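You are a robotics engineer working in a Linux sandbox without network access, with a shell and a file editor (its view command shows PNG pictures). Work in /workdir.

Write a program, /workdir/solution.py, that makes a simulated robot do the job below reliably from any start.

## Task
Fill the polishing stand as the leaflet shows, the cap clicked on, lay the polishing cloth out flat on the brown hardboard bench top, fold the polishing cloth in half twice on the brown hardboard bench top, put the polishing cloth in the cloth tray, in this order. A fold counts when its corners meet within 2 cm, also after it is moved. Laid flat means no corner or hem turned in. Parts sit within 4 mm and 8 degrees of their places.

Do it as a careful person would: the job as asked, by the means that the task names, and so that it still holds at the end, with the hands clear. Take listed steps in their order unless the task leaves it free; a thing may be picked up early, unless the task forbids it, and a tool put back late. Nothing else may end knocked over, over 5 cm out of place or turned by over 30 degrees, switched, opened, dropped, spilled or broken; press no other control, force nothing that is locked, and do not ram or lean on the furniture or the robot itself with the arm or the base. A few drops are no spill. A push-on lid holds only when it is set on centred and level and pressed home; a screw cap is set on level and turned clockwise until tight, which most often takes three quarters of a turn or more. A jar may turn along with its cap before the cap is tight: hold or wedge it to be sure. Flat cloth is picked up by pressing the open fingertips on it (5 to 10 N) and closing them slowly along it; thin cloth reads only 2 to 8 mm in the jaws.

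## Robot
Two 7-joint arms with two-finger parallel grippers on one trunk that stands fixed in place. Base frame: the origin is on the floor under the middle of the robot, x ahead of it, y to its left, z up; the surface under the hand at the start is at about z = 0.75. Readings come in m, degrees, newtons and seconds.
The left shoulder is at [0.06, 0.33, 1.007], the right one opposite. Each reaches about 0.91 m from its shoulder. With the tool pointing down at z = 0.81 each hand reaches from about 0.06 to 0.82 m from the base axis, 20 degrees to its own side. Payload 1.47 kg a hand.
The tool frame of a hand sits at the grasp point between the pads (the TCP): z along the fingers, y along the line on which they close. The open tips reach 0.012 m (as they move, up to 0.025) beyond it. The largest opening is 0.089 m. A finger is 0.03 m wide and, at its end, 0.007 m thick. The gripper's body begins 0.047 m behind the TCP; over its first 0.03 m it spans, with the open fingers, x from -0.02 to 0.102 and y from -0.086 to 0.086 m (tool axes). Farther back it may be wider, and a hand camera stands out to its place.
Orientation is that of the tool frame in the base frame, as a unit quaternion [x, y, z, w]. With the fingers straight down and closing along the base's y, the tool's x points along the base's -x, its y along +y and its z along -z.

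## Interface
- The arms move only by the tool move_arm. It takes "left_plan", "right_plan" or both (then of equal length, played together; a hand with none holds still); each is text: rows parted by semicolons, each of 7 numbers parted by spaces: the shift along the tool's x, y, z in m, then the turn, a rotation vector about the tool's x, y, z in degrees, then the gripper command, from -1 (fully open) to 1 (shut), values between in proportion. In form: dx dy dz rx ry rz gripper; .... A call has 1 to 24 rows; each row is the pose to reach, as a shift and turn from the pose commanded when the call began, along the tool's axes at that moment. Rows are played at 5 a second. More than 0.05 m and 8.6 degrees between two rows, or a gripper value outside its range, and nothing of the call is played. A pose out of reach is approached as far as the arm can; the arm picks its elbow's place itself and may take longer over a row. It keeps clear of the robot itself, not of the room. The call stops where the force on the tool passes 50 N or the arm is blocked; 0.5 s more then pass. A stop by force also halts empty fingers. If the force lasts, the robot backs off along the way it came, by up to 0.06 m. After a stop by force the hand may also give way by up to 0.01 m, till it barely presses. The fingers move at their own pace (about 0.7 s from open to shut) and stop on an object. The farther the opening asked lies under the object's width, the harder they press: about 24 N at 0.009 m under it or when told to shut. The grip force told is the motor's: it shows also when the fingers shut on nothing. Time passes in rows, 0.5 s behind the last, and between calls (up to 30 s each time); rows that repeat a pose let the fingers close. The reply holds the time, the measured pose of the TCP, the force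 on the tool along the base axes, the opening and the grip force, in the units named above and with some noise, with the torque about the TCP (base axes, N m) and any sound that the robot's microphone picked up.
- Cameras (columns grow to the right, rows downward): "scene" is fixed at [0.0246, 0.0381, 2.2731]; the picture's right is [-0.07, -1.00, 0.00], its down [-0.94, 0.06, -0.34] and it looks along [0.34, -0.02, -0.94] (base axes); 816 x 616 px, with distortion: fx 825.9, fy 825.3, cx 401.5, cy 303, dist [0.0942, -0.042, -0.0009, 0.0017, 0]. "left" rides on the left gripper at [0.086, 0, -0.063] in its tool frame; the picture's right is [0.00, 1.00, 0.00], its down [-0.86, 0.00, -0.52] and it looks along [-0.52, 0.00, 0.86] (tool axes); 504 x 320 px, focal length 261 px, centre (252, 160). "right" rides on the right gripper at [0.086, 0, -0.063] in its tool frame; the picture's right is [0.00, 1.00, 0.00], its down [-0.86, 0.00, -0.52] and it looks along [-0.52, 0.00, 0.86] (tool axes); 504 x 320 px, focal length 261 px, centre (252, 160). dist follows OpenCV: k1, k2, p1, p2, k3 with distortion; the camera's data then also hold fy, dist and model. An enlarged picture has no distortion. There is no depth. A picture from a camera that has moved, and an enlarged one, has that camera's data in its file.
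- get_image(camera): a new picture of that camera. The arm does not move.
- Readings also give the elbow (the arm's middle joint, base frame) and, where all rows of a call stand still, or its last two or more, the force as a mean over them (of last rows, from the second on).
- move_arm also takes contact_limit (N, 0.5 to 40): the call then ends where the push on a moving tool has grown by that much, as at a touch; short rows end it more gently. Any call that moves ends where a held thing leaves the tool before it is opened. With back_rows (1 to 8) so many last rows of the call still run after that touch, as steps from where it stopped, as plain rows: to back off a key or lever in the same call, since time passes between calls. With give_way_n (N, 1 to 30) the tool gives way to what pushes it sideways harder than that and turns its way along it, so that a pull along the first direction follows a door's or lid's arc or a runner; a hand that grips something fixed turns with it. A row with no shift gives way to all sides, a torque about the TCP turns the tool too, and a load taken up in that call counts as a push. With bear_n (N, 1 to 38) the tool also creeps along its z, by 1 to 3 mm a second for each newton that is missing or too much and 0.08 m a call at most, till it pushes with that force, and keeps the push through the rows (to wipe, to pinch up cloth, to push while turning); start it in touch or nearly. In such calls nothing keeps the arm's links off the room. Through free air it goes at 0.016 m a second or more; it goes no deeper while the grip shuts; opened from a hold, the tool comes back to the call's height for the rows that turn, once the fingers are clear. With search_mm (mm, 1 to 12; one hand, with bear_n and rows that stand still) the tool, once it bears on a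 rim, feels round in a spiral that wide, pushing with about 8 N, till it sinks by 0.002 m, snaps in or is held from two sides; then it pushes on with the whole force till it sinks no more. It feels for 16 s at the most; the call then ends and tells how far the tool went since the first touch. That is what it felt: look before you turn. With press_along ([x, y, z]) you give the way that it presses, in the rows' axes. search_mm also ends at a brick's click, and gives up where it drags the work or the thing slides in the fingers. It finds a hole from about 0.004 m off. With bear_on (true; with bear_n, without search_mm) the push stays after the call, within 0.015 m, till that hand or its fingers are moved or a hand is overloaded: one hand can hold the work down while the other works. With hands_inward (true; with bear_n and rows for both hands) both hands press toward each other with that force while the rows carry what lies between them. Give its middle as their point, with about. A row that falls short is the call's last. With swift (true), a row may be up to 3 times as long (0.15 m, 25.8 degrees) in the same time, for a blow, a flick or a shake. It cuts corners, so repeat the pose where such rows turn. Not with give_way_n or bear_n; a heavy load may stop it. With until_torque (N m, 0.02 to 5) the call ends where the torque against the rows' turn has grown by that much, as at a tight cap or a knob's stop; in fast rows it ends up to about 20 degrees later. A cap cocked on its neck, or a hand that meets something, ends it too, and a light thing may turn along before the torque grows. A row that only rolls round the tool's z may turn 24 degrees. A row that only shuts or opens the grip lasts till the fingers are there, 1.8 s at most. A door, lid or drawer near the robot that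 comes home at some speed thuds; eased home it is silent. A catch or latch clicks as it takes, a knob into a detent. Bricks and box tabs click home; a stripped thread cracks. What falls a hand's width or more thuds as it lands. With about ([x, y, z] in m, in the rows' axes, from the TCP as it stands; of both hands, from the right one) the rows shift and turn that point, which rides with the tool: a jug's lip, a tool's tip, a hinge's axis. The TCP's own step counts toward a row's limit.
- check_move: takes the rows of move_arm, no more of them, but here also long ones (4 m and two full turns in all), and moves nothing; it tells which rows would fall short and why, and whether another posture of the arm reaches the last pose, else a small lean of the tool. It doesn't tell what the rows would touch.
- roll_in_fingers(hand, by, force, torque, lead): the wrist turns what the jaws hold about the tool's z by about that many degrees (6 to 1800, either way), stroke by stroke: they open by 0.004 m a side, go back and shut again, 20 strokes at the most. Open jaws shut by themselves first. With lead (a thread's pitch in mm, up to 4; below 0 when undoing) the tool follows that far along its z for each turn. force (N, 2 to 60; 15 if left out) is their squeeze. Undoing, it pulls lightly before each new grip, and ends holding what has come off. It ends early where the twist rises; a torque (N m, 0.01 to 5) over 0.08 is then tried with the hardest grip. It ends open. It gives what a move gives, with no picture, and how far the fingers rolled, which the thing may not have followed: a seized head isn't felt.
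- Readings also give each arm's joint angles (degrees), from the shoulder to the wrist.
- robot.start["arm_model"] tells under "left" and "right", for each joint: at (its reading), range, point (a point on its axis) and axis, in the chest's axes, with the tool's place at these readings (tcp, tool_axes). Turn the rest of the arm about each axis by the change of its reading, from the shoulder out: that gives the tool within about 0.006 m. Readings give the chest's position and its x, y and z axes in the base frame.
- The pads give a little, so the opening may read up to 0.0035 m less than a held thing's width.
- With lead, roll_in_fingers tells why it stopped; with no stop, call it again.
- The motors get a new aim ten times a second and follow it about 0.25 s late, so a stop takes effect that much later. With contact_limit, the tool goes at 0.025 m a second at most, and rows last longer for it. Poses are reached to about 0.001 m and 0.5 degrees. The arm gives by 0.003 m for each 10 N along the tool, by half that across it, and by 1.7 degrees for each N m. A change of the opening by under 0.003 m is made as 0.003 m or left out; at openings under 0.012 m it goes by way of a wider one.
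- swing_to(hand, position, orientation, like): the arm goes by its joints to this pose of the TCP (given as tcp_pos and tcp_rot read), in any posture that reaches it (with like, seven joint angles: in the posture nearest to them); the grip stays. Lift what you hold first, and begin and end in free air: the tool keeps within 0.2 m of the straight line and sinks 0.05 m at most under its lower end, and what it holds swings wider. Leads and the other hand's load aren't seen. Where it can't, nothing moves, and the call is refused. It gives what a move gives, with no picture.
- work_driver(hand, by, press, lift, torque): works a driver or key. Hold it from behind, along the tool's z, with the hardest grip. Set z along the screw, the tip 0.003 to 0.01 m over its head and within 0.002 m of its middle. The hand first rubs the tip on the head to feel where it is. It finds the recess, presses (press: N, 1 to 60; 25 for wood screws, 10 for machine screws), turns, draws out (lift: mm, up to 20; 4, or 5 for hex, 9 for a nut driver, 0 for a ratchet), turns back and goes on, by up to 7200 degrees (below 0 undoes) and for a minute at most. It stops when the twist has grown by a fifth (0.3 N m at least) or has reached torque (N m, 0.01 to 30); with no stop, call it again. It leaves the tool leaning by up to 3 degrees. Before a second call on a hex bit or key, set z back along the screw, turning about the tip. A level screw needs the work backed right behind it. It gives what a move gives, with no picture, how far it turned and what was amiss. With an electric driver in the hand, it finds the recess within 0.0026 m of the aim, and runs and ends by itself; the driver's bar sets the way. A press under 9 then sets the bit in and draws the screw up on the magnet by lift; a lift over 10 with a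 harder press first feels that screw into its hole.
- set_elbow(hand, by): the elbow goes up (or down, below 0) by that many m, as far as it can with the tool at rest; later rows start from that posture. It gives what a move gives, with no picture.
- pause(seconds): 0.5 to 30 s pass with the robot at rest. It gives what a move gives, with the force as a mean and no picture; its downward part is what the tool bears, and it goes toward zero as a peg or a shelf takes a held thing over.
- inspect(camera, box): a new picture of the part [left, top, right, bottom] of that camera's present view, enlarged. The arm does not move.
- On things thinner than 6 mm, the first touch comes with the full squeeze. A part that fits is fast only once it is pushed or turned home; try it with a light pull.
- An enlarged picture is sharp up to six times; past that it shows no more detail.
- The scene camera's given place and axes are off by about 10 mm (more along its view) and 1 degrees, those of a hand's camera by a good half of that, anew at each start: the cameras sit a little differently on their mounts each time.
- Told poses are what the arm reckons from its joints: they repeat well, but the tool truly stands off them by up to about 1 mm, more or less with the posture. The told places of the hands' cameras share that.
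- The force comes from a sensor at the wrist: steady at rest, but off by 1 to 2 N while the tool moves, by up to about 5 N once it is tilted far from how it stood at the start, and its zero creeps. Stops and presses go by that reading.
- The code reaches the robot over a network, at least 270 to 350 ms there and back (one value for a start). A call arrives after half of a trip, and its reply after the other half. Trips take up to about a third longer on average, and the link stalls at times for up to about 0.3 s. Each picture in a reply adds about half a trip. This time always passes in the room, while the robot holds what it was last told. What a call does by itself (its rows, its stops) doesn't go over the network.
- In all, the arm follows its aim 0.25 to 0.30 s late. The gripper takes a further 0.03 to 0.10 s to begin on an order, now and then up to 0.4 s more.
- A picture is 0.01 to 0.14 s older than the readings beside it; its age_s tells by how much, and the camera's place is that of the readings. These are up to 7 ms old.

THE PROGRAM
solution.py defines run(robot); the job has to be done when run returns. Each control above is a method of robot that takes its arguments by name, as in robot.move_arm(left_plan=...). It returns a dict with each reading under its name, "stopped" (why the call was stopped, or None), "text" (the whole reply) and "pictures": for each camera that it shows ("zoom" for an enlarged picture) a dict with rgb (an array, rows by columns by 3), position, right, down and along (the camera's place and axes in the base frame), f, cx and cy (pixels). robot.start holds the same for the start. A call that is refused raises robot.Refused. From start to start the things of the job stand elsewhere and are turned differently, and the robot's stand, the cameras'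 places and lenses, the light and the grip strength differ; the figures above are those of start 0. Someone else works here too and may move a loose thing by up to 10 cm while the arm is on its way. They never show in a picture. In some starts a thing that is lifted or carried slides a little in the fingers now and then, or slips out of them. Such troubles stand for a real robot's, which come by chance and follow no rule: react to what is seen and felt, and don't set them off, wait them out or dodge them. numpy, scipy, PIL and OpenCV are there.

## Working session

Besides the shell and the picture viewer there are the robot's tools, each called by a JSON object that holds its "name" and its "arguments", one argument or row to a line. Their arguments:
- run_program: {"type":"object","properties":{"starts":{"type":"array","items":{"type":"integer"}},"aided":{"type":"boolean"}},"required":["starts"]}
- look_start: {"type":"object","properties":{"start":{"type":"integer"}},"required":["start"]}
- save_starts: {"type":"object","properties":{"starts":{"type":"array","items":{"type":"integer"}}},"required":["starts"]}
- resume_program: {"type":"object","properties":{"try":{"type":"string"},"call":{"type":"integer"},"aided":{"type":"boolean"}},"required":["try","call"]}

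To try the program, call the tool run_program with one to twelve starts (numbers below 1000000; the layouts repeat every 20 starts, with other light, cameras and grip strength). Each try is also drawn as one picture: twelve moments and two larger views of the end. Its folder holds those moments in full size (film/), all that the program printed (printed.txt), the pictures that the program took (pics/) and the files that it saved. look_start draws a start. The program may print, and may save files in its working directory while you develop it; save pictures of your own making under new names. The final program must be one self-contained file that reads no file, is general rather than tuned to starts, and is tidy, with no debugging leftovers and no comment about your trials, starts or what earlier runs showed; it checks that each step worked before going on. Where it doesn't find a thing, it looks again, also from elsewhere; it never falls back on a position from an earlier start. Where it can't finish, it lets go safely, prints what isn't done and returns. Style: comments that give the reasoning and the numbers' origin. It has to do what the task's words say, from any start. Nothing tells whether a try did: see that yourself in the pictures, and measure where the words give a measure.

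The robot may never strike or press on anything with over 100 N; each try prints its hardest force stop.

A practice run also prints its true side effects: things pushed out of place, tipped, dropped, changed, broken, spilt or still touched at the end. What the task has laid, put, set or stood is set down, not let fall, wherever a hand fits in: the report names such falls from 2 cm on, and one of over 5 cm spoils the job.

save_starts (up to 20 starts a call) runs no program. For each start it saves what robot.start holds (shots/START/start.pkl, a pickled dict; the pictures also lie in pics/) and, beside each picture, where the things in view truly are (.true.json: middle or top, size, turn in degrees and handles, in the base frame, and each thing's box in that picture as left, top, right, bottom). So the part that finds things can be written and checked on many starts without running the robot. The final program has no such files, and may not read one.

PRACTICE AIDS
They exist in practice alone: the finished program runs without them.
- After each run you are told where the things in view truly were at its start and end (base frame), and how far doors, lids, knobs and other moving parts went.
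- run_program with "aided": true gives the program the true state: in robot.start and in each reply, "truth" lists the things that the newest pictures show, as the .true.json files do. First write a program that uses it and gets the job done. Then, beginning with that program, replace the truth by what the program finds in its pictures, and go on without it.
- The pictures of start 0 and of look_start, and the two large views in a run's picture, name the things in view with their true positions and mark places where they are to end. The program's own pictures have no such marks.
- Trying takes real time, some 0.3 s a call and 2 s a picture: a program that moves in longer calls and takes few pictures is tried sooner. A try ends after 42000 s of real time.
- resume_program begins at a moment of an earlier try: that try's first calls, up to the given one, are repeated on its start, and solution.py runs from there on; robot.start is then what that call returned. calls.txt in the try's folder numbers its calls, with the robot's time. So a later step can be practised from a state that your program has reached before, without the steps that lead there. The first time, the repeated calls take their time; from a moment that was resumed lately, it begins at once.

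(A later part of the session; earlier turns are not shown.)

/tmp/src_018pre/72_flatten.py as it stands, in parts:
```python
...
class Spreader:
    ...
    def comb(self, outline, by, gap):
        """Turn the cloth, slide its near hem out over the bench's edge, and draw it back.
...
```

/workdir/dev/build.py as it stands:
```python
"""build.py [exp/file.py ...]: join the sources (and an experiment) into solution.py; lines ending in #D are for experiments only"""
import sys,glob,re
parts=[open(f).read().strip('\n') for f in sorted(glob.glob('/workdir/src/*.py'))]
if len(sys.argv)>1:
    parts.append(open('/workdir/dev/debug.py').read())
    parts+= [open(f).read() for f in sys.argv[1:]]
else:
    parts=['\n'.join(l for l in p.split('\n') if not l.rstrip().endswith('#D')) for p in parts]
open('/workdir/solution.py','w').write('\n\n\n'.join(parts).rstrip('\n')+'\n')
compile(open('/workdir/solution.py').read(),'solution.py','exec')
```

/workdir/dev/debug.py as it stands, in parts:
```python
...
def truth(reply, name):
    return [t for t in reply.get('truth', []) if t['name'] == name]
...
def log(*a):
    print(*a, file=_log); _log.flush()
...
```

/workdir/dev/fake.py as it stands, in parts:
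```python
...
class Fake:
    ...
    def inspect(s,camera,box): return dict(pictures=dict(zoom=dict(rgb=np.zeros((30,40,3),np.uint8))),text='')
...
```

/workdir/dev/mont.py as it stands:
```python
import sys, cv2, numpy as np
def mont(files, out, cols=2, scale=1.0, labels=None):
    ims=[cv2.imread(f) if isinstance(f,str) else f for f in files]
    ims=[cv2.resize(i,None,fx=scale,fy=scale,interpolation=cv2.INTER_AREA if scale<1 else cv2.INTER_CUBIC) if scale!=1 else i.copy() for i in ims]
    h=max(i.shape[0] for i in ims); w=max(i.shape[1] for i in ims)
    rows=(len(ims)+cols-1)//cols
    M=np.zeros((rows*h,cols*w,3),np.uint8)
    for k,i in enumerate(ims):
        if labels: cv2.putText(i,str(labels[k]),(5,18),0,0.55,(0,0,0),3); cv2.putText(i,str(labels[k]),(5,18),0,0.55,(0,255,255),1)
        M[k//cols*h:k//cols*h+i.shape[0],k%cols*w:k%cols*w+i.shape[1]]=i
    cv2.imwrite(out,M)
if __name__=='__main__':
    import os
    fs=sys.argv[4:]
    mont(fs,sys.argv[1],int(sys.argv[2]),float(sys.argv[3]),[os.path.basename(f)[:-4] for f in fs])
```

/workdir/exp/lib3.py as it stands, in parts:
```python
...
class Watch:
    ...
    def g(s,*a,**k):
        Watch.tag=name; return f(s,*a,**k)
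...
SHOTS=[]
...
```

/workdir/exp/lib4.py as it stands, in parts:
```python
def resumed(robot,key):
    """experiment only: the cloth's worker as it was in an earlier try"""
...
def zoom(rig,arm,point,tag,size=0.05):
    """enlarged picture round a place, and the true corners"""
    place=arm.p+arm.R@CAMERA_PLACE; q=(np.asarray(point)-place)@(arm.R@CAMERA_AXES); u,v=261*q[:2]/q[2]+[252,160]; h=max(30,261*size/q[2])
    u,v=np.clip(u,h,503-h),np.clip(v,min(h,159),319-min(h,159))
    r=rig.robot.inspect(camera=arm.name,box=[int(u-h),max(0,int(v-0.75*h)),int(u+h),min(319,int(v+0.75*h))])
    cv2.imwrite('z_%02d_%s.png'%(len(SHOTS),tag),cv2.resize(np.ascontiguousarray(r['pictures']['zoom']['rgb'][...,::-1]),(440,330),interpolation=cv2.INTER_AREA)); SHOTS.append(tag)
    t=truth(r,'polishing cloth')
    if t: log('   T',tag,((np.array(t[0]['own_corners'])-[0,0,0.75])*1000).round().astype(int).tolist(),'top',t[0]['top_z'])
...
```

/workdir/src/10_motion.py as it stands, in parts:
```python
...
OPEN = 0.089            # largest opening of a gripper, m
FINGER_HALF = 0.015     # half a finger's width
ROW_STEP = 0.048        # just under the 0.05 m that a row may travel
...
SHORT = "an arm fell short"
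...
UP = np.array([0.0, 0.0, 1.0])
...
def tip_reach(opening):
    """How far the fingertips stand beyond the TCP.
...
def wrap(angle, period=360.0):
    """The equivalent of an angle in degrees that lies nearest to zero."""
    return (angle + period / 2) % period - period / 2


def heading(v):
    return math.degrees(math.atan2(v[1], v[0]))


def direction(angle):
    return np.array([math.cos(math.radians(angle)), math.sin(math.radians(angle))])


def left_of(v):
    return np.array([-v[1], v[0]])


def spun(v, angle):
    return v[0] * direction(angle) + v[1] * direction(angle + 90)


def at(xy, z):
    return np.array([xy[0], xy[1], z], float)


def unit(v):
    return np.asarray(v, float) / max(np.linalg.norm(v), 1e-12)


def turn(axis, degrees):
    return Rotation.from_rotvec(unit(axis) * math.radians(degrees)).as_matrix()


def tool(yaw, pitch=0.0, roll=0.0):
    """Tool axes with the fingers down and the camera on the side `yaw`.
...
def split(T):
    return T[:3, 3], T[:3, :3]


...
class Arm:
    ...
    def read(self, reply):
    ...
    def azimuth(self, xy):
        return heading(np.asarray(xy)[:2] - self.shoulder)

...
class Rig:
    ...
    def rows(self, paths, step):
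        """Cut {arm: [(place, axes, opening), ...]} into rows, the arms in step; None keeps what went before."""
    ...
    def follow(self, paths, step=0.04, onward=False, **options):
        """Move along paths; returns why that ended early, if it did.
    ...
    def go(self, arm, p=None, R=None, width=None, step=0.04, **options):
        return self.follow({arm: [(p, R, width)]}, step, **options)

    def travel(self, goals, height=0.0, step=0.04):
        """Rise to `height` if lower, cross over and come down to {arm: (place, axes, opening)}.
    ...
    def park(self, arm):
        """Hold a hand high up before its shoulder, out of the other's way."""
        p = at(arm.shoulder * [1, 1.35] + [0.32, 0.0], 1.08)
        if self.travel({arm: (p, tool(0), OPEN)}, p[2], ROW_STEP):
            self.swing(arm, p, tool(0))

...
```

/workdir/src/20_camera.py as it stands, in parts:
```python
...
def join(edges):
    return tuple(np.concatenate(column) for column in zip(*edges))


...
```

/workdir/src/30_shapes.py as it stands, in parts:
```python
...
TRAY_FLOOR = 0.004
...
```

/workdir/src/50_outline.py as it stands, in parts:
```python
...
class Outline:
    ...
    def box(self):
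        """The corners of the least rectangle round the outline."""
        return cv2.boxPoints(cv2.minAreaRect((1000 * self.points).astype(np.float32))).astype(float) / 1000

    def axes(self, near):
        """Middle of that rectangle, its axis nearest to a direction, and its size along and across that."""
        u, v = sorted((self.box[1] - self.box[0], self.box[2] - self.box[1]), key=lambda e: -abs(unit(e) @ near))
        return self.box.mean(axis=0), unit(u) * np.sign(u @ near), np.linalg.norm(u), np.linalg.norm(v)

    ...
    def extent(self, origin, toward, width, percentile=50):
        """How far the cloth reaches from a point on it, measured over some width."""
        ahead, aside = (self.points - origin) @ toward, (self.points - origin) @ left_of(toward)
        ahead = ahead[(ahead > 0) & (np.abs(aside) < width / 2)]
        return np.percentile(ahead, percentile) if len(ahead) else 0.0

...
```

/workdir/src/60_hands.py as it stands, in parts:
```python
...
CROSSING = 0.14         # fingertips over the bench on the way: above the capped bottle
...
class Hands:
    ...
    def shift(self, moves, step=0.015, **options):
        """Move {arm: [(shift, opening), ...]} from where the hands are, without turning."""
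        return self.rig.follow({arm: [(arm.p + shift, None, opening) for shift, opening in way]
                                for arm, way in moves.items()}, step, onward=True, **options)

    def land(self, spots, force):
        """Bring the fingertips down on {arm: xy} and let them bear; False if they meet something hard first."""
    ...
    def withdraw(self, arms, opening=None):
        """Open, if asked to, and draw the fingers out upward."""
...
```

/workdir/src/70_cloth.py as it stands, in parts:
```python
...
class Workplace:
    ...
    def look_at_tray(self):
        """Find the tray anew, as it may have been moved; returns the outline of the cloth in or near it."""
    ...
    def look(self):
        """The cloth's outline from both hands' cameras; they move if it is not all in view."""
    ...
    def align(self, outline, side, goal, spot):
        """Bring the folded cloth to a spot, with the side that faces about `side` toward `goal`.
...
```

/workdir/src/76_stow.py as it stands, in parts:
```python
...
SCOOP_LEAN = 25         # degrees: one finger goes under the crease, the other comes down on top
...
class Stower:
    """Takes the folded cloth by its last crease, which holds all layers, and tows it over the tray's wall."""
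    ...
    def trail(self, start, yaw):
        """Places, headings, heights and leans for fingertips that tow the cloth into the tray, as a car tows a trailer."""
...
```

```bash
cd /workdir && cat > exp/k4.py <<'EOF'
def pop_variant():
    L=open('/workdir/dev/queue.txt').read().strip().split('\n'); open('/workdir/dev/queue.txt','w').write('\n'.join(L[1:])+'\n'); log('VARIANT',L[0]); return eval('dict(%s)'%L[0])
def spread_of(rig,tag):
    r=rig.robot.inspect(camera='scene',box=[300,150,620,400]); t=truth(r,'polishing cloth')
    if t:
        C=np.array(t[0]['own_corners']); log('   G',tag,np.round(1000*np.sort(spatial.distance.pdist(C))),((C-[0,0,0.75])*1000).round().astype(int).tolist(),'w %.1f'%(1000*rig.right.width))
def stow(st,edge,out,g):
    rig,arm,hands,c=st.rig,st.arm,st.hands,st.place; z=c.z; yaw=heading(out)
    def show(tag):
        if g('spy',1): zoom(rig,arm,arm.tip+0.004*UP,tag,0.06)
        spread_of(rig,tag)
    lean,opening=g('lean',25),g('opening',0.05); global SCOOP_LEAN; SCOOP_LEAN=lean
    spin=min((90,-90),key=lambda s:abs(wrap(yaw+s-arm.azimuth(edge))))
    def pose(xy,h,w=opening,l=lean): return *st.pose(xy,yaw,h,l,spin,w),w
    rig.park(c.left)
    before,under=edge+0.008*out,edge-g('deep',0.012)*out
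    rig.travel({arm:pose(before,0.06)},z+CROSSING,ROW_STEP); rig.go(arm,*pose(before,0.008),step=0.01); rig.go(arm,*pose(before,-0.004),step=0.002,contact_limit=2)
    h=arm.p[2]-pose(before,0)[0][2]+0.0006
    rig.follow({arm:[pose(before,h),pose(under,h)]},0.008,onward=True); show('under')
    rig.follow({arm:[pose(under,h,w) for w in np.linspace(opening,0.01,7)[1:]]+[(*pose(under,h,0.008)[:2],0.0)]*2},onward=True); show('shut')
    if g('only',0): return
    way=st.trail(under,yaw); rows=[(*st.pose(*p,spin,0.006),0.0) for p in way]; n=len(rows)
    for a,b,tag in((0,n//3,'tow1'),(n//3,2*n//3,'tow2'),(2*n//3,n,'tow3')):
        rig.follow({arm:rows[a:b]},0.012,onward=True); show(tag)
    hands.shift({arm:[(at(0.008*direction(heading(-arm.R[:,2])),0),0.022)]*2},0.005); show('open')
    hands.withdraw([arm]); spread_of(rig,'end')
def run(robot):
    import traceback
    try:
        v=pop_variant(); g=v.get; globals().update(g('set',{}))
        c=resumed(robot,g('key','018_2')); rig=c.rig; st=Stower(c)
        o=c.look(); goal=unit(c.tray.T[:2,3]-c.site)
        m,B,_,_=o.axes(goal); loose=Watch.C.mean(axis=0)[:2]-m; A=-left_of(B)*np.sign(left_of(B)@loose); turn_=np.sign(left_of(A)@B)
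        kind=g('kind','A'); side={'A':A,'H':-A,'B':B,'C':A,'E':-B}[kind]
        if kind=='C': goal=spun(goal,-45*turn_)
        o,side=c.align(o,side,goal,c.site)
        m,out,_,_=o.axes(side); toB=left_of(out)*turn_*(1 if kind!='H' else -1)
        if kind=='C':
            out=unit(out+toB); edge=m+out*(o.extent(m,out,0.02,100)-g('inset',0.008))
        else:
            m=m+g('off',0)*toB; edge=m+out*o.extent(m,out,0.03,100)
        stow(st,edge,out,g)
        if not g('only',0): Watch.tag='stow'; c.look_at_tray()
    except Exception: log(traceback.format_exc())
EOF
python3 dev/build.py exp/lib3.py exp/lib4.py exp/k4.py && cat > dev/queue.txt <<'EOF'
kind='A'
kind='C'
EOF
cat dev/lg.sh
```

```text
for r in "$@"; do cut -c1-170 /workdir/runs/${r}_*/log.txt | grep -vE "^tray|^   T |differs|^LOOK heap|landed"; done
```

{"name": "resume_program", "arguments": {
  "try": "051_start2",
  "call": 331,
  "aided": true
}}

```text
start 2: the program ran to its end; ended at 780 s after 46 calls; force stops 0; side effects: none; picture: runs/057_start2/film.png
truly, at the start (base frame, m): compound bar middle [0.384, 0.306, 0.78], turned 156.0 degrees; compound bar middle [0.293, 0.133, 0.78], turned -13.0 degrees; compound bar middle [0.417, 0.435, 0.78], turned -173.0 degrees; compound bar middle [0.439, 0.339, 0.78], turned 47.0 degrees; felt wheel middle [0.284, 0.351, 0.76], turned 2.0 degrees; felt wheel middle [0.262, 0.441, 0.76], turned 70.0 degrees; felt wheel middle [0.357, 0.238, 0.76], turned 174.0 degrees; felt wheel middle [0.421, 0.231, 0.76], turned 72.0 degrees; alloy polish middle [0.274, 0.597, 0.795], turned 76.0 degrees; polish cap middle [0.362, 0.391, 0.758], turned -22.0 degrees; polishing cloth middle [0.411, 0.026, 0.769], its own corners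 [[0.511, 0.065, 0.751], [0.498, -0.041, 0.751], [0.397, -0.094, 0.751], [0.267, 0.09, 0.751]], 34% lying open; brown hardboard bench top top [0.6, 0.06, 0.75], turned -90.0 degrees; polish tray top [0.493, -0.309, 0.754], turned -114.0 degrees; cloth tray middle [0.493, -0.309, 0.765], turned -114.0 degrees; polishing stand middle [0.535, 0.395, 0.769], turned -90.0 degrees; leaflet middle [0.741, 0.331, 0.883], turned -96.0 degrees
truly, at the end (base frame, m): compound bar middle [0.572, 0.489, 0.788], turned 178.0 degrees; compound bar middle [0.571, 0.446, 0.788], turned 179.0 degrees; compound bar middle [0.57, 0.404, 0.788], turned -92.0 degrees; compound bar middle [0.569, 0.363, 0.788], turned 179.0 degrees; felt wheel middle [0.505, 0.482, 0.768], turned 10.0 degrees; felt wheel middle [0.5, 0.319, 0.768], turned 88.0 degrees; felt wheel middle [0.505, 0.428, 0.768], turned -173.0 degrees; felt wheel middle [0.503, 0.374, 0.768], turned 127.0 degrees; alloy polish middle [0.565, 0.313, 0.803], turned -35.0 degrees; polish cap middle [0.565, 0.313, 0.844], turned -35.0 degrees; polishing cloth middle [0.495, -0.274, 0.764], its own corners [[0.57, -0.256, 0.762], [0.513, -0.149, 0.769], [0.519, -0.146, 0.778], [0.57, -0.256, 0.761]], 31% lying open; brown hardboard bench top top [0.6, 0.06, 0.75], turned -90.0 degrees; polish tray top [0.493, -0.309, 0.754], turned -114.0 degrees; cloth tray middle [0.493, -0.309, 0.765], turned -114.0 degrees; polishing stand middle [0.538, 0.399, 0.769], turned -92.0 degrees; leaflet middle [0.741, 0.331, 0.883], turned -96.0 degrees
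```

{"name": "resume_program", "arguments": {
  "try": "051_start2",
  "call": 331,
  "aided": true
}}

```text
start 2: the program ran to its end; ended at 776 s after 45 calls; force stops 0; side effects: none; picture: runs/058_start2/film.png
truly, at the start (base frame, m): compound bar middle [0.384, 0.306, 0.78], turned 156.0 degrees; compound bar middle [0.293, 0.133, 0.78], turned -13.0 degrees; compound bar middle [0.417, 0.435, 0.78], turned -173.0 degrees; compound bar middle [0.439, 0.339, 0.78], turned 47.0 degrees; felt wheel middle [0.284, 0.351, 0.76], turned 2.0 degrees; felt wheel middle [0.262, 0.441, 0.76], turned 70.0 degrees; felt wheel middle [0.357, 0.238, 0.76], turned 174.0 degrees; felt wheel middle [0.421, 0.231, 0.76], turned 72.0 degrees; alloy polish middle [0.274, 0.597, 0.795], turned 76.0 degrees; polish cap middle [0.362, 0.391, 0.758], turned -22.0 degrees; polishing cloth middle [0.411, 0.026, 0.769], its own corners [[0.511, 0.065, 0.751], [0.498, -0.041, 0.751], [0.397, -0.094, 0.751], [0.267, 0.09, 0.751]], 34% lying open; brown hardboard bench top top [0.6, 0.06, 0.75], turned -90.0 degrees; polish tray top [0.493, -0.309, 0.754], turned -114.0 degrees; cloth tray middle [0.493, -0.309, 0.765], turned -114.0 degrees; polishing stand middle [0.535, 0.395, 0.769], turned -90.0 degrees; leaflet middle [0.741, 0.331, 0.883], turned -96.0 degrees
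truly, at the end (base frame, m): compound bar middle [0.572, 0.489, 0.788], turned 178.0 degrees; compound bar middle [0.571, 0.446, 0.788], turned 179.0 degrees; compound bar middle [0.57, 0.404, 0.788], turned -92.0 degrees; compound bar middle [0.569, 0.363, 0.788], turned 179.0 degrees; felt wheel middle [0.505, 0.482, 0.768], turned 10.0 degrees; felt wheel middle [0.5, 0.319, 0.768], turned 88.0 degrees; felt wheel middle [0.505, 0.428, 0.768], turned -173.0 degrees; felt wheel middle [0.503, 0.374, 0.768], turned 127.0 degrees; alloy polish middle [0.565, 0.313, 0.803], turned -35.0 degrees; polish cap middle [0.565, 0.313, 0.844], turned -35.0 degrees; polishing cloth middle [0.491, -0.283, 0.759], its own corners [[0.51, -0.204, 0.772], [0.505, -0.193, 0.783], [0.504, -0.193, 0.791], [0.517, -0.202, 0.778]], 28% lying open; brown hardboard bench top top [0.6, 0.06, 0.75], turned -90.0 degrees; polish tray top [0.493, -0.309, 0.754], turned -114.0 degrees; cloth tray middle [0.493, -0.309, 0.765], turned -114.0 degrees; polishing stand middle [0.538, 0.399, 0.769], turned -92.0 degrees; leaflet middle [0.741, 0.331, 0.883], turned -96.0 degrees
```

```bash
cd /workdir && ls runs | tail -3 && cat dev/queue.txt && for r in 057 058; do cut -c1-190 runs/${r}_*/log.txt | grep -E "VARIANT|   G|LOOK|scoop|Trace|Error|beyond"; done; python3 dev/mont.py v/m.png 4 0.8 runs/057*/z_*.png runs/057*/top_*stow.png runs/058*/z_*.png runs/058*/top_*stow.png
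```

```text
056_start2
057_start2
058_start2

VARIANT kind='A'
LOOK heap t=703 n=3 r=0 area 0.261 sides 159 160 157 159 diag 224 225 box 162 163 wav 3 whole True flat False flaws 1.3 1.0 0.8 1.4
LOOK swivel t=733 n=17 r=1 area 0.259 sides 161 156 160 159 diag 227 223 box 162 163 wav 3 whole True flat False flaws 1.1 1.2 1.1 1.2
   G under [5. 8. 8. 9. 9. 9.] [[492, 144, 8], [493, 140, 1], [499, 145, 3], [495, 137, 4]] w 49.7
   G shut [ 4.  8. 15. 18. 20. 22.] [[494, 125, 6], [490, 139, 1], [496, 144, 2], [496, 122, 4]] w 4.3
   G tow1 [ 2.  8. 89. 91. 94. 95.] [[518, 30, 7], [454, 92, 1], [456, 100, 2], [519, 29, 5]] w 4.3
   G tow2 [  2.   8. 116. 116. 121. 121.] [[561, -74, 6], [469, -4, 1], [469, 4, 2], [561, -75, 4]] w 4.3
   G tow3 [  3.  11. 121. 121. 122. 122.] [[572, -255, 13], [514, -149, 19], [519, -146, 28], [570, -256, 11]] w 4.3
   G open [  3.  11. 121. 121. 122. 122.] [[572, -255, 13], [513, -149, 19], [519, -146, 28], [570, -256, 11]] w 22.3
   G end [  1.  11. 121. 121. 122. 122.] [[570, -256, 12], [513, -149, 19], [519, -146, 28], [570, -256, 11]] w 22.3
LOOK stow t=779 n=46 r=4 area 0.319 sides 216 151 153 139 diag 206 257 box 200 229 wav 59 whole True flat False flaws 2.5 2.7 0.9 1.5 2.8
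  beyond tray 51.9
VARIANT kind='C'
LOOK heap t=703 n=3 r=0 area 0.261 sides 159 160 157 159 diag 224 225 box 162 163 wav 3 whole True flat False flaws 1.3 1.0 0.8 1.4
LOOK swivel t=731 n=16 r=1 area 0.262 sides 163 156 161 161 diag 228 225 box 164 163 wav 4 whole True flat False flaws 1.4 1.1 1.4 1.0
   G under [4. 8. 8. 8. 8. 9.] [[412, 156, 8], [416, 154, 1], [417, 162, 3], [419, 154, 4]] w 49.7
   G shut [ 8.  9. 13. 14. 20. 27.] [[419, 133, 7], [414, 151, 1], [415, 159, 2], [421, 146, 4]] w 5.9
   G tow1 [ 8. 13. 15. 20. 24. 31.] [[441, 21, 6], [428, 40, 1], [427, 48, 2], [441, 34, 4]] w 3.2
   G tow2 [ 8. 13. 15. 21. 23. 31.] [[487, -64, 6], [476, -44, 1], [475, -36, 2], [489, -51, 4]] w 3.2
   G tow3 [ 8. 12. 16. 20. 20. 26.] [[510, -206, 19], [505, -193, 33], [504, -193, 41], [517, -202, 28]] w 3.2
   G open [ 8.  9. 16. 16. 20. 23.] [[510, -204, 22], [505, -193, 33], [504, -193, 41], [517, -202, 28]] w 21.6
   G end [ 8.  9. 16. 16. 20. 23.] [[510, -204, 22], [505, -193, 33], [504, -193, 41], [517, -202, 28]] w 21.6
LOOK stow t=775 n=45 r=4 area 0.268 sides 157 158 149 134 diag 218 204 box 165 180 wav 23 whole True flat False flaws 1.8 2.5 2.3 2.6 1.9
  beyond tray 6.3
```

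View /workdir/v/m.png

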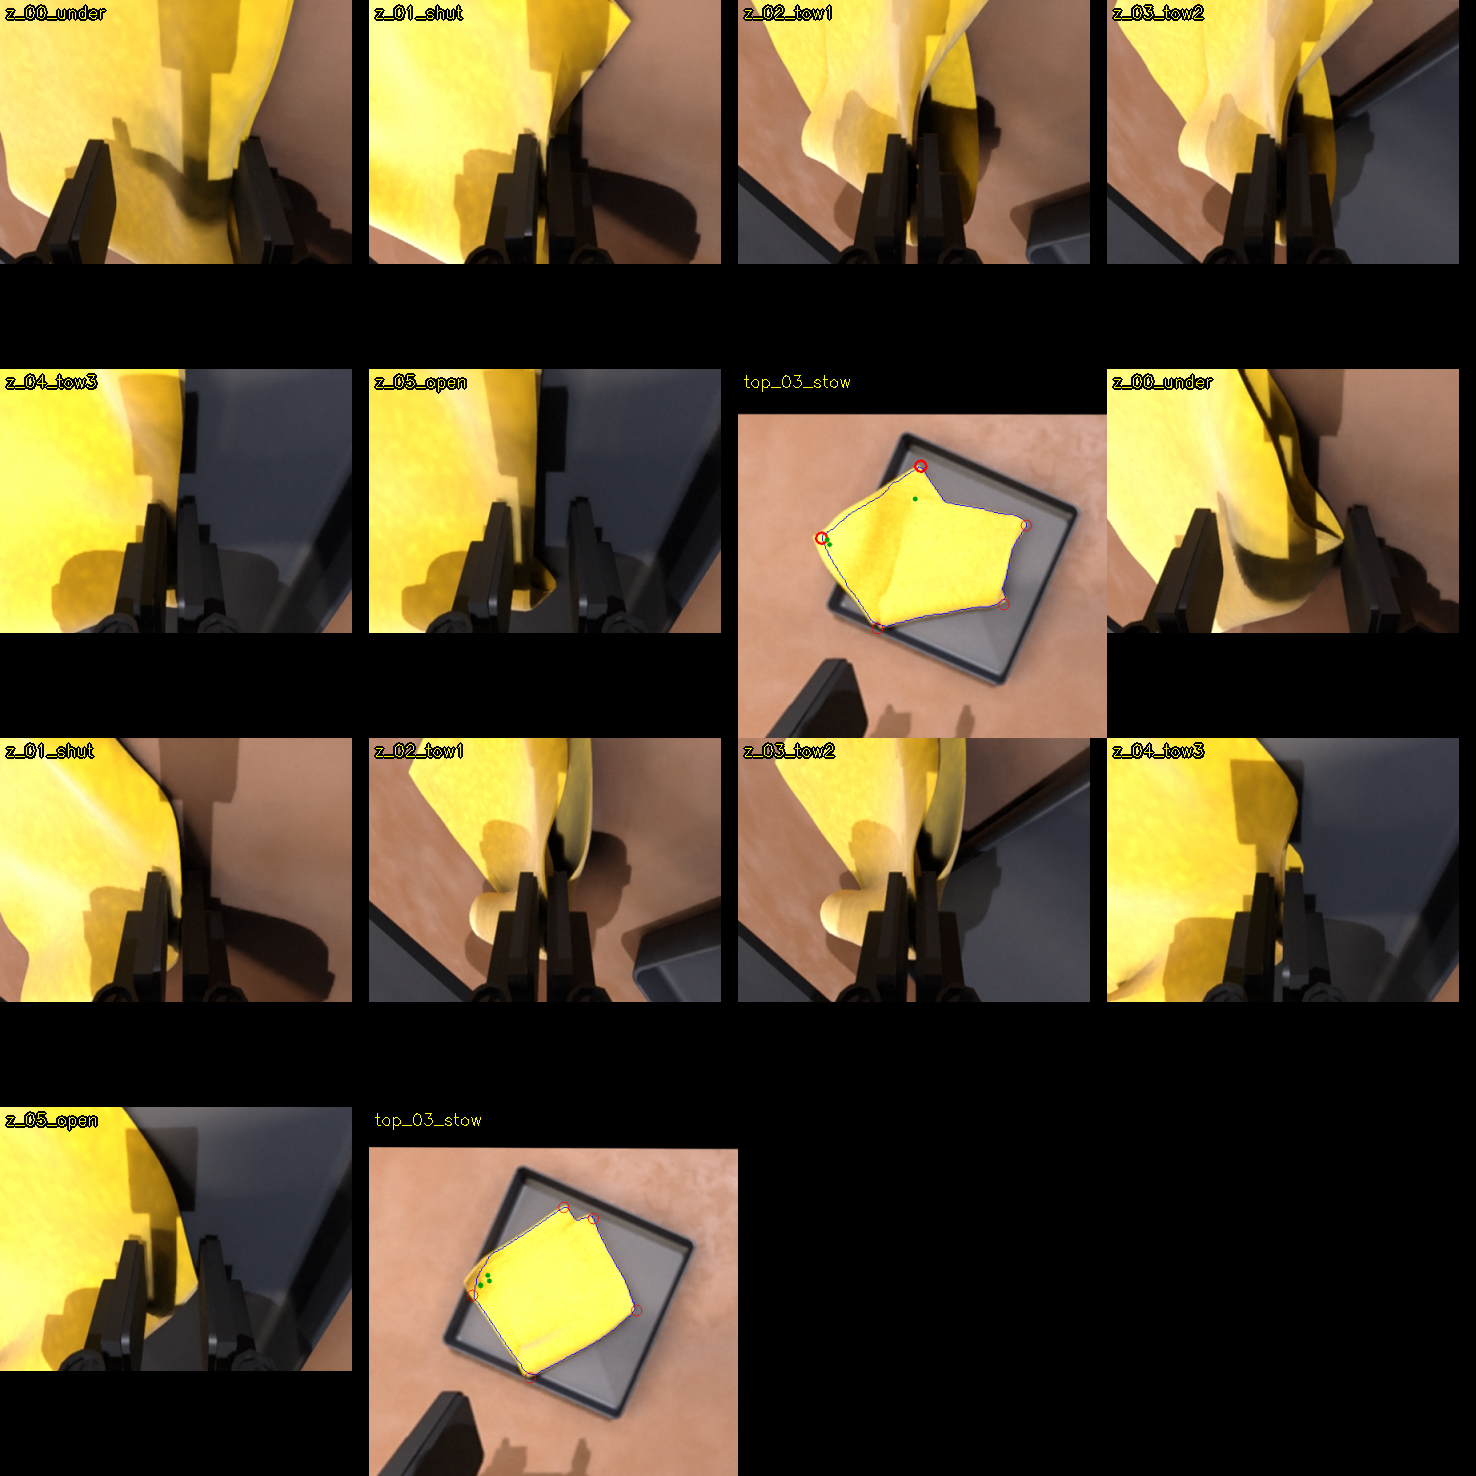

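```bash
cd /workdir && cat > exp/k5.py <<'EOF'
def pop_variant():
    L=open('/workdir/dev/queue.txt').read().strip().split('\n'); open('/workdir/dev/queue.txt','w').write('\n'.join(L[1:])+'\n'); log('VARIANT',L[0]); return eval('dict(%s)'%L[0])
def spread_of(rig,tag):
    r=rig.robot.inspect(camera='scene',box=[300,150,620,400]); t=truth(r,'polishing cloth')
    cv2.imwrite('s_%02d_%s.png'%(len(SHOTS),tag),cv2.resize(np.ascontiguousarray(r['pictures']['zoom']['rgb'][...,::-1]),(422,330),interpolation=cv2.INTER_AREA))
    if t:
        C=np.array(t[0]['own_corners']); log('   G',tag,np.round(1000*np.sort(spatial.distance.pdist(C))),((C-[0,0,0.75])*1000).round().astype(int).tolist(),'w %.1f'%(1000*rig.right.width),rig.right.force.round(1))
def trail(c,start,yaw,inset,top):
    tray=c.tray.T; centre=tray[:2,3]
    axis=max((direction(heading(tray[:,0])+45+90*k) for k in range(4)),key=lambda a:a@(centre-start))
    goal=centre+(0.113-inset)*axis; gate=centre-min(0.16,0.7*(centre-start)@axis)*axis
    share=np.linspace(0,1,200)[:,None]; handles=[start,start+0.05*direction(yaw),gate,gate,goal]
    path=sum(math.comb(4,k)*share**k*(1-share)**(4-k)*h for k,h in enumerate(handles))
    axle,way,gone=start-0.11*direction(yaw),[],0.0
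    for before,xy in zip(path,path[1:]):
        axle,gone=xy+0.11*unit(axle-xy),gone+np.linalg.norm(xy-before); left=np.linalg.norm(goal-xy)
        way.append((xy,heading(xy-axle),min(top,0.002+1.2*gone,TRAY_FLOOR+0.003+0.6*left)))
    return way[3::8]+way[-1:]
def tent(c,apex,out,g):
    rig,arm,hands,z=c.rig,c.right,c.hands,c.z; yaw=heading(out)
    def show(tag):
        if g('spy',1): zoom(rig,arm,arm.tip+0.004*UP,tag,0.08)
        spread_of(rig,tag)
    inset=g('inset',0.025); xy=apex-inset*out; opening=min(OPEN,2*(inset+0.015)+0.008)
    way=trail(c,xy,yaw,inset,g('top',0.075))
    spin=min((0,180),key=lambda s:max(abs(wrap(y+s-arm.azimuth(p))) for p,y,_ in way)); spin=g('spin',spin); log('spin',spin,'twists',[round(wrap(y+spin-arm.azimuth(p))) for p,y,_ in way[::6]])
    def pose(xy,y,h,w,tilt=0):
        R=turn(at(direction(y+90),0),-tilt)@tool(y+spin)
        return at(xy,z+h+FINGER_HALF*abs(math.sin(math.radians(tilt))))-tip_reach(w)*R[:,2],R
    rig.park(c.left)
    rig.travel({arm:(*pose(xy,yaw,0.06,opening),opening)},z+CROSSING,ROW_STEP)
    hands.land({arm:xy},g('press',4)); show('down')
    ws=np.linspace(opening,0,g('n',12))[1:]; k=len(ws)//2
    rig.follow({arm:[(None,None,w) for w in ws[:k]]},onward=True,bear_n=g('press',4)); show('half')
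    rig.follow({arm:[(None,None,w) for w in [*ws[k:],0,0]]},onward=True,bear_n=g('press',4)); show('shut')
    if g('only',0): return
    rows=[(*pose(p,y,h,0.008,g('tilt',0)*(h-0.007)/0.068),0.0) for p,y,h in way]; n=len(rows)
    for a,b,tag in((0,n//3,'tow1'),(n//3,2*n//3,'tow2'),(2*n//3,n,'tow3')):
        rig.follow({arm:rows[a:b]},0.012,onward=True); show(tag)
    hands.shift({arm:[(0.002*UP,0.03),(0.0*UP,g('release',0.06)),(0.0*UP,g('release',0.06))]},0.005); show('open')
    hands.withdraw([arm]); spread_of(rig,'end')
def run(robot):
    import traceback
    try:
        v=pop_variant(); g=v.get; globals().update(g('set',{}))
        c=resumed(robot,g('key','018_2')); rig=c.rig
        o=c.look(); goal=unit(c.tray.T[:2,3]-c.site)
        m=o.box.mean(axis=0); loose=unit(Watch.C.mean(axis=0)[:2]-m); d=loose if g('kind')=='L' else -loose
        side=o.axes(spun(d,45))[1]
        o,side=c.align(o,side,spun(goal,45),c.site)
        m,side,_,_=o.axes(side); out=spun(side,-45); apex=max(o.box,key=lambda q:q@out)
        tent(c,apex,out,g)
        if not g('only',0): Watch.tag='stow'; c.look_at_tray()
    except Exception: log(traceback.format_exc())
EOF
python3 dev/build.py exp/lib3.py exp/lib4.py exp/k5.py && cat > dev/queue.txt <<'EOF'
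kind='T'
kind='L'
EOF
cat > dev/g.sh <<'EOF'
for r in "$@"; do cut -c1-190 /workdir/runs/${r}_*/log.txt | grep -E "VARIANT|   G|LOOK stow|spin|Trace|Error|beyond|line|SHORT"; done
EOF
chmod +x dev/g.sh
```

```text
(no output)
```

{"name": "resume_program", "arguments": {
  "try": "051_start2",
  "call": 331,
  "aided": true
}}

```text
start 2: the program ran to its end; ended at 785 s after 48 calls; force stops 0; side effects: none; picture: runs/059_start2/film.png
truly, at the start (base frame, m): compound bar middle [0.384, 0.306, 0.78], turned 156.0 degrees; compound bar middle [0.293, 0.133, 0.78], turned -13.0 degrees; compound bar middle [0.417, 0.435, 0.78], turned -173.0 degrees; compound bar middle [0.439, 0.339, 0.78], turned 47.0 degrees; felt wheel middle [0.284, 0.351, 0.76], turned 2.0 degrees; felt wheel middle [0.262, 0.441, 0.76], turned 70.0 degrees; felt wheel middle [0.357, 0.238, 0.76], turned 174.0 degrees; felt wheel middle [0.421, 0.231, 0.76], turned 72.0 degrees; alloy polish middle [0.274, 0.597, 0.795], turned 76.0 degrees; polish cap middle [0.362, 0.391, 0.758], turned -22.0 degrees; polishing cloth middle [0.411, 0.026, 0.769], its own corners [[0.511, 0.065, 0.751], [0.498, -0.041, 0.751], [0.397, -0.094, 0.751], [0.267, 0.09, 0.751]], 34% lying open; brown hardboard bench top top [0.6, 0.06, 0.75], turned -90.0 degrees; polish tray top [0.493, -0.309, 0.754], turned -114.0 degrees; cloth tray middle [0.493, -0.309, 0.765], turned -114.0 degrees; polishing stand middle [0.535, 0.395, 0.769], turned -90.0 degrees; leaflet middle [0.741, 0.331, 0.883], turned -96.0 degrees
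truly, at the end (base frame, m): compound bar middle [0.572, 0.489, 0.788], turned 178.0 degrees; compound bar middle [0.571, 0.446, 0.788], turned 179.0 degrees; compound bar middle [0.57, 0.404, 0.788], turned -92.0 degrees; compound bar middle [0.569, 0.363, 0.788], turned 179.0 degrees; felt wheel middle [0.505, 0.482, 0.768], turned 10.0 degrees; felt wheel middle [0.5, 0.319, 0.768], turned 88.0 degrees; felt wheel middle [0.505, 0.428, 0.768], turned -173.0 degrees; felt wheel middle [0.503, 0.374, 0.768], turned 127.0 degrees; alloy polish middle [0.565, 0.313, 0.803], turned -35.0 degrees; polish cap middle [0.565, 0.313, 0.844], turned -35.0 degrees; polishing cloth middle [0.506, -0.296, 0.759], its own corners [[0.484, -0.199, 0.759], [0.484, -0.194, 0.755], [0.488, -0.192, 0.756], [0.487, -0.199, 0.758]], 26% lying open; brown hardboard bench top top [0.6, 0.06, 0.75], turned -90.0 degrees; polish tray top [0.493, -0.309, 0.754], turned -114.0 degrees; cloth tray middle [0.493, -0.309, 0.765], turned -114.0 degrees; polishing stand middle [0.538, 0.399, 0.769], turned -92.0 degrees; leaflet middle [0.741, 0.331, 0.883], turned -96.0 degrees
```

{"name": "resume_program", "arguments": {
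  "try": "051_start2",
  "call": 331,
  "aided": true
}}

```text
start 2: the program ran to its end; ended at 796 s after 49 calls; force stops 0; side effects: none; picture: runs/060_start2/film.png
truly, at the start (base frame, m): compound bar middle [0.384, 0.306, 0.78], turned 156.0 degrees; compound bar middle [0.293, 0.133, 0.78], turned -13.0 degrees; compound bar middle [0.417, 0.435, 0.78], turned -173.0 degrees; compound bar middle [0.439, 0.339, 0.78], turned 47.0 degrees; felt wheel middle [0.284, 0.351, 0.76], turned 2.0 degrees; felt wheel middle [0.262, 0.441, 0.76], turned 70.0 degrees; felt wheel middle [0.357, 0.238, 0.76], turned 174.0 degrees; felt wheel middle [0.421, 0.231, 0.76], turned 72.0 degrees; alloy polish middle [0.274, 0.597, 0.795], turned 76.0 degrees; polish cap middle [0.362, 0.391, 0.758], turned -22.0 degrees; polishing cloth middle [0.411, 0.026, 0.769], its own corners [[0.511, 0.065, 0.751], [0.498, -0.041, 0.751], [0.397, -0.094, 0.751], [0.267, 0.09, 0.751]], 34% lying open; brown hardboard bench top top [0.6, 0.06, 0.75], turned -90.0 degrees; polish tray top [0.493, -0.309, 0.754], turned -114.0 degrees; cloth tray middle [0.493, -0.309, 0.765], turned -114.0 degrees; polishing stand middle [0.535, 0.395, 0.769], turned -90.0 degrees; leaflet middle [0.741, 0.331, 0.883], turned -96.0 degrees
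truly, at the end (base frame, m): compound bar middle [0.572, 0.489, 0.788], turned 178.0 degrees; compound bar middle [0.571, 0.446, 0.788], turned 179.0 degrees; compound bar middle [0.57, 0.404, 0.788], turned -92.0 degrees; compound bar middle [0.569, 0.363, 0.788], turned 179.0 degrees; felt wheel middle [0.505, 0.482, 0.768], turned 10.0 degrees; felt wheel middle [0.5, 0.319, 0.768], turned 88.0 degrees; felt wheel middle [0.505, 0.428, 0.768], turned -173.0 degrees; felt wheel middle [0.503, 0.374, 0.768], turned 127.0 degrees; alloy polish middle [0.565, 0.313, 0.803], turned -35.0 degrees; polish cap middle [0.565, 0.313, 0.844], turned -35.0 degrees; polishing cloth middle [0.49, -0.294, 0.766], its own corners [[0.538, -0.393, 0.761], [0.51, -0.324, 0.755], [0.528, -0.404, 0.767], [0.527, -0.403, 0.769]], 24% lying open; brown hardboard bench top top [0.6, 0.06, 0.75], turned -90.0 degrees; polish tray top [0.493, -0.309, 0.754], turned -114.0 degrees; cloth tray middle [0.493, -0.309, 0.765], turned -114.0 degrees; polishing stand middle [0.538, 0.399, 0.769], turned -92.0 degrees; leaflet middle [0.741, 0.331, 0.883], turned -96.0 degrees
```

```bash
cd /workdir && dev/g.sh 059 060; python3 dev/mont.py v/m.png 4 0.8 runs/059*/z_*.png runs/059*/top_*stow.png runs/060*/z_*.png runs/060*/top_*stow.png
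```

```text
VARIANT kind='T'
spin 180 twists [64, 65, 68, 84, 113]
   G down [4. 8. 8. 8. 8. 9.] [[413, 155, 8], [417, 153, 1], [418, 161, 3], [420, 153, 4]] w 88.7 [-0.4  0.1 -0.6]
   G half [5. 7. 8. 9. 9. 9.] [[413, 155, 7], [417, 153, 1], [418, 161, 3], [421, 153, 4]] w 44.5 [0.3 0.1 4.7]
   G shut [ 4.  7.  8.  8.  9. 10.] [[417, 154, 8], [420, 153, 1], [422, 161, 3], [423, 152, 4]] w 2.9 [-1.1  0.   2.5]
   G tow1 [4. 6. 7. 8. 8. 9.] [[442, 54, 6], [446, 53, 1], [448, 60, 3], [448, 52, 4]] w 2.9 [-0.1  0.2 -0.7]
   G tow2 [5. 6. 7. 8. 9. 9.] [[454, -39, 6], [457, -40, 1], [460, -33, 3], [460, -42, 4]] w 2.9 [-0.3  0.2 -0.9]
   G tow3 [4. 4. 7. 7. 7. 8.] [[484, -199, 11], [484, -195, 5], [487, -193, 6], [487, -200, 8]] w 2.9 [-0.3  0.5 -0.5]
   G open [3. 5. 6. 7. 7. 9.] [[484, -199, 9], [484, -194, 5], [488, -192, 6], [487, -199, 8]] w 59.6 [-0.2  0.1 -0.6]
   G end [3. 5. 6. 7. 7. 9.] [[484, -199, 9], [484, -194, 5], [488, -192, 6], [487, -199, 8]] w 59.6 [-0.2 -0.1 -1. ]
LOOK stow t=784 n=48 r=4 area 0.244 sides 158 144 164 159 diag 222 219 box 165 159 wav 9 whole True flat False flaws 1.8 2.7 1.8 1.3
  beyond tray -3.1
VARIANT kind='L'
spin 180 twists [62, 64, 68, 84, 113]
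   G down [ 4.  8.  8.  9.  9. 10.] [[461, -49, 8], [456, -48, 1], [455, -56, 3], [453, -48, 4]] w 88.7 [-0.3  0.  -0.8]
   G half [ 4.  6.  6. 12. 12. 13.] [[463, -45, 11], [456, -46, 1], [454, -51, 3], [453, -45, 4]] w 46.4 [-1.   0.5  5.2]
   G shut [ 7. 11. 13. 13. 14. 25.] [[455, -40, 13], [456, -50, 4], [453, -46, 17], [452, -39, 26]] w 4.9 [-1.1 -0.3  3.9]
   G tow1 [ 7. 11. 13. 14. 15. 25.] [[454, -106, 86], [454, -118, 77], [451, -111, 89], [451, -104, 98]] w 4.9 [-0.2  0.2 -0.9]
   G tow2 [ 7. 12. 13. 14. 15. 26.] [[462, -199, 89], [463, -211, 80], [460, -205, 92], [459, -197, 101]] w 4.9 [-0.5  0.2 -0.9]
   G tow3 [ 7. 12. 13. 76. 78. 83.] [[533, -394, 21], [511, -323, 5], [533, -400, 25], [530, -393, 34]] w 4.9 [-0.2  0.3 -0.3]
   G open [ 2. 16. 17. 75. 82. 83.] [[538, -393, 11], [510, -324, 5], [528, -404, 17], [527, -403, 19]] w 59.6 [-0.2  0.3 -0.6]
   G end [ 2. 16. 17. 75. 82. 83.] [[538, -393, 11], [510, -324, 5], [528, -404, 17], [527, -403, 19]] w 59.6 [-0.3  0.3 -1. ]
LOOK stow t=795 n=49 r=4 area 0.241 sides 125 147 153 163 diag 196 218 box 169 175 wav 26 whole True flat False flaws 1.1 2.2 2.1 2.9 1.6
  beyond tray -12.6
```

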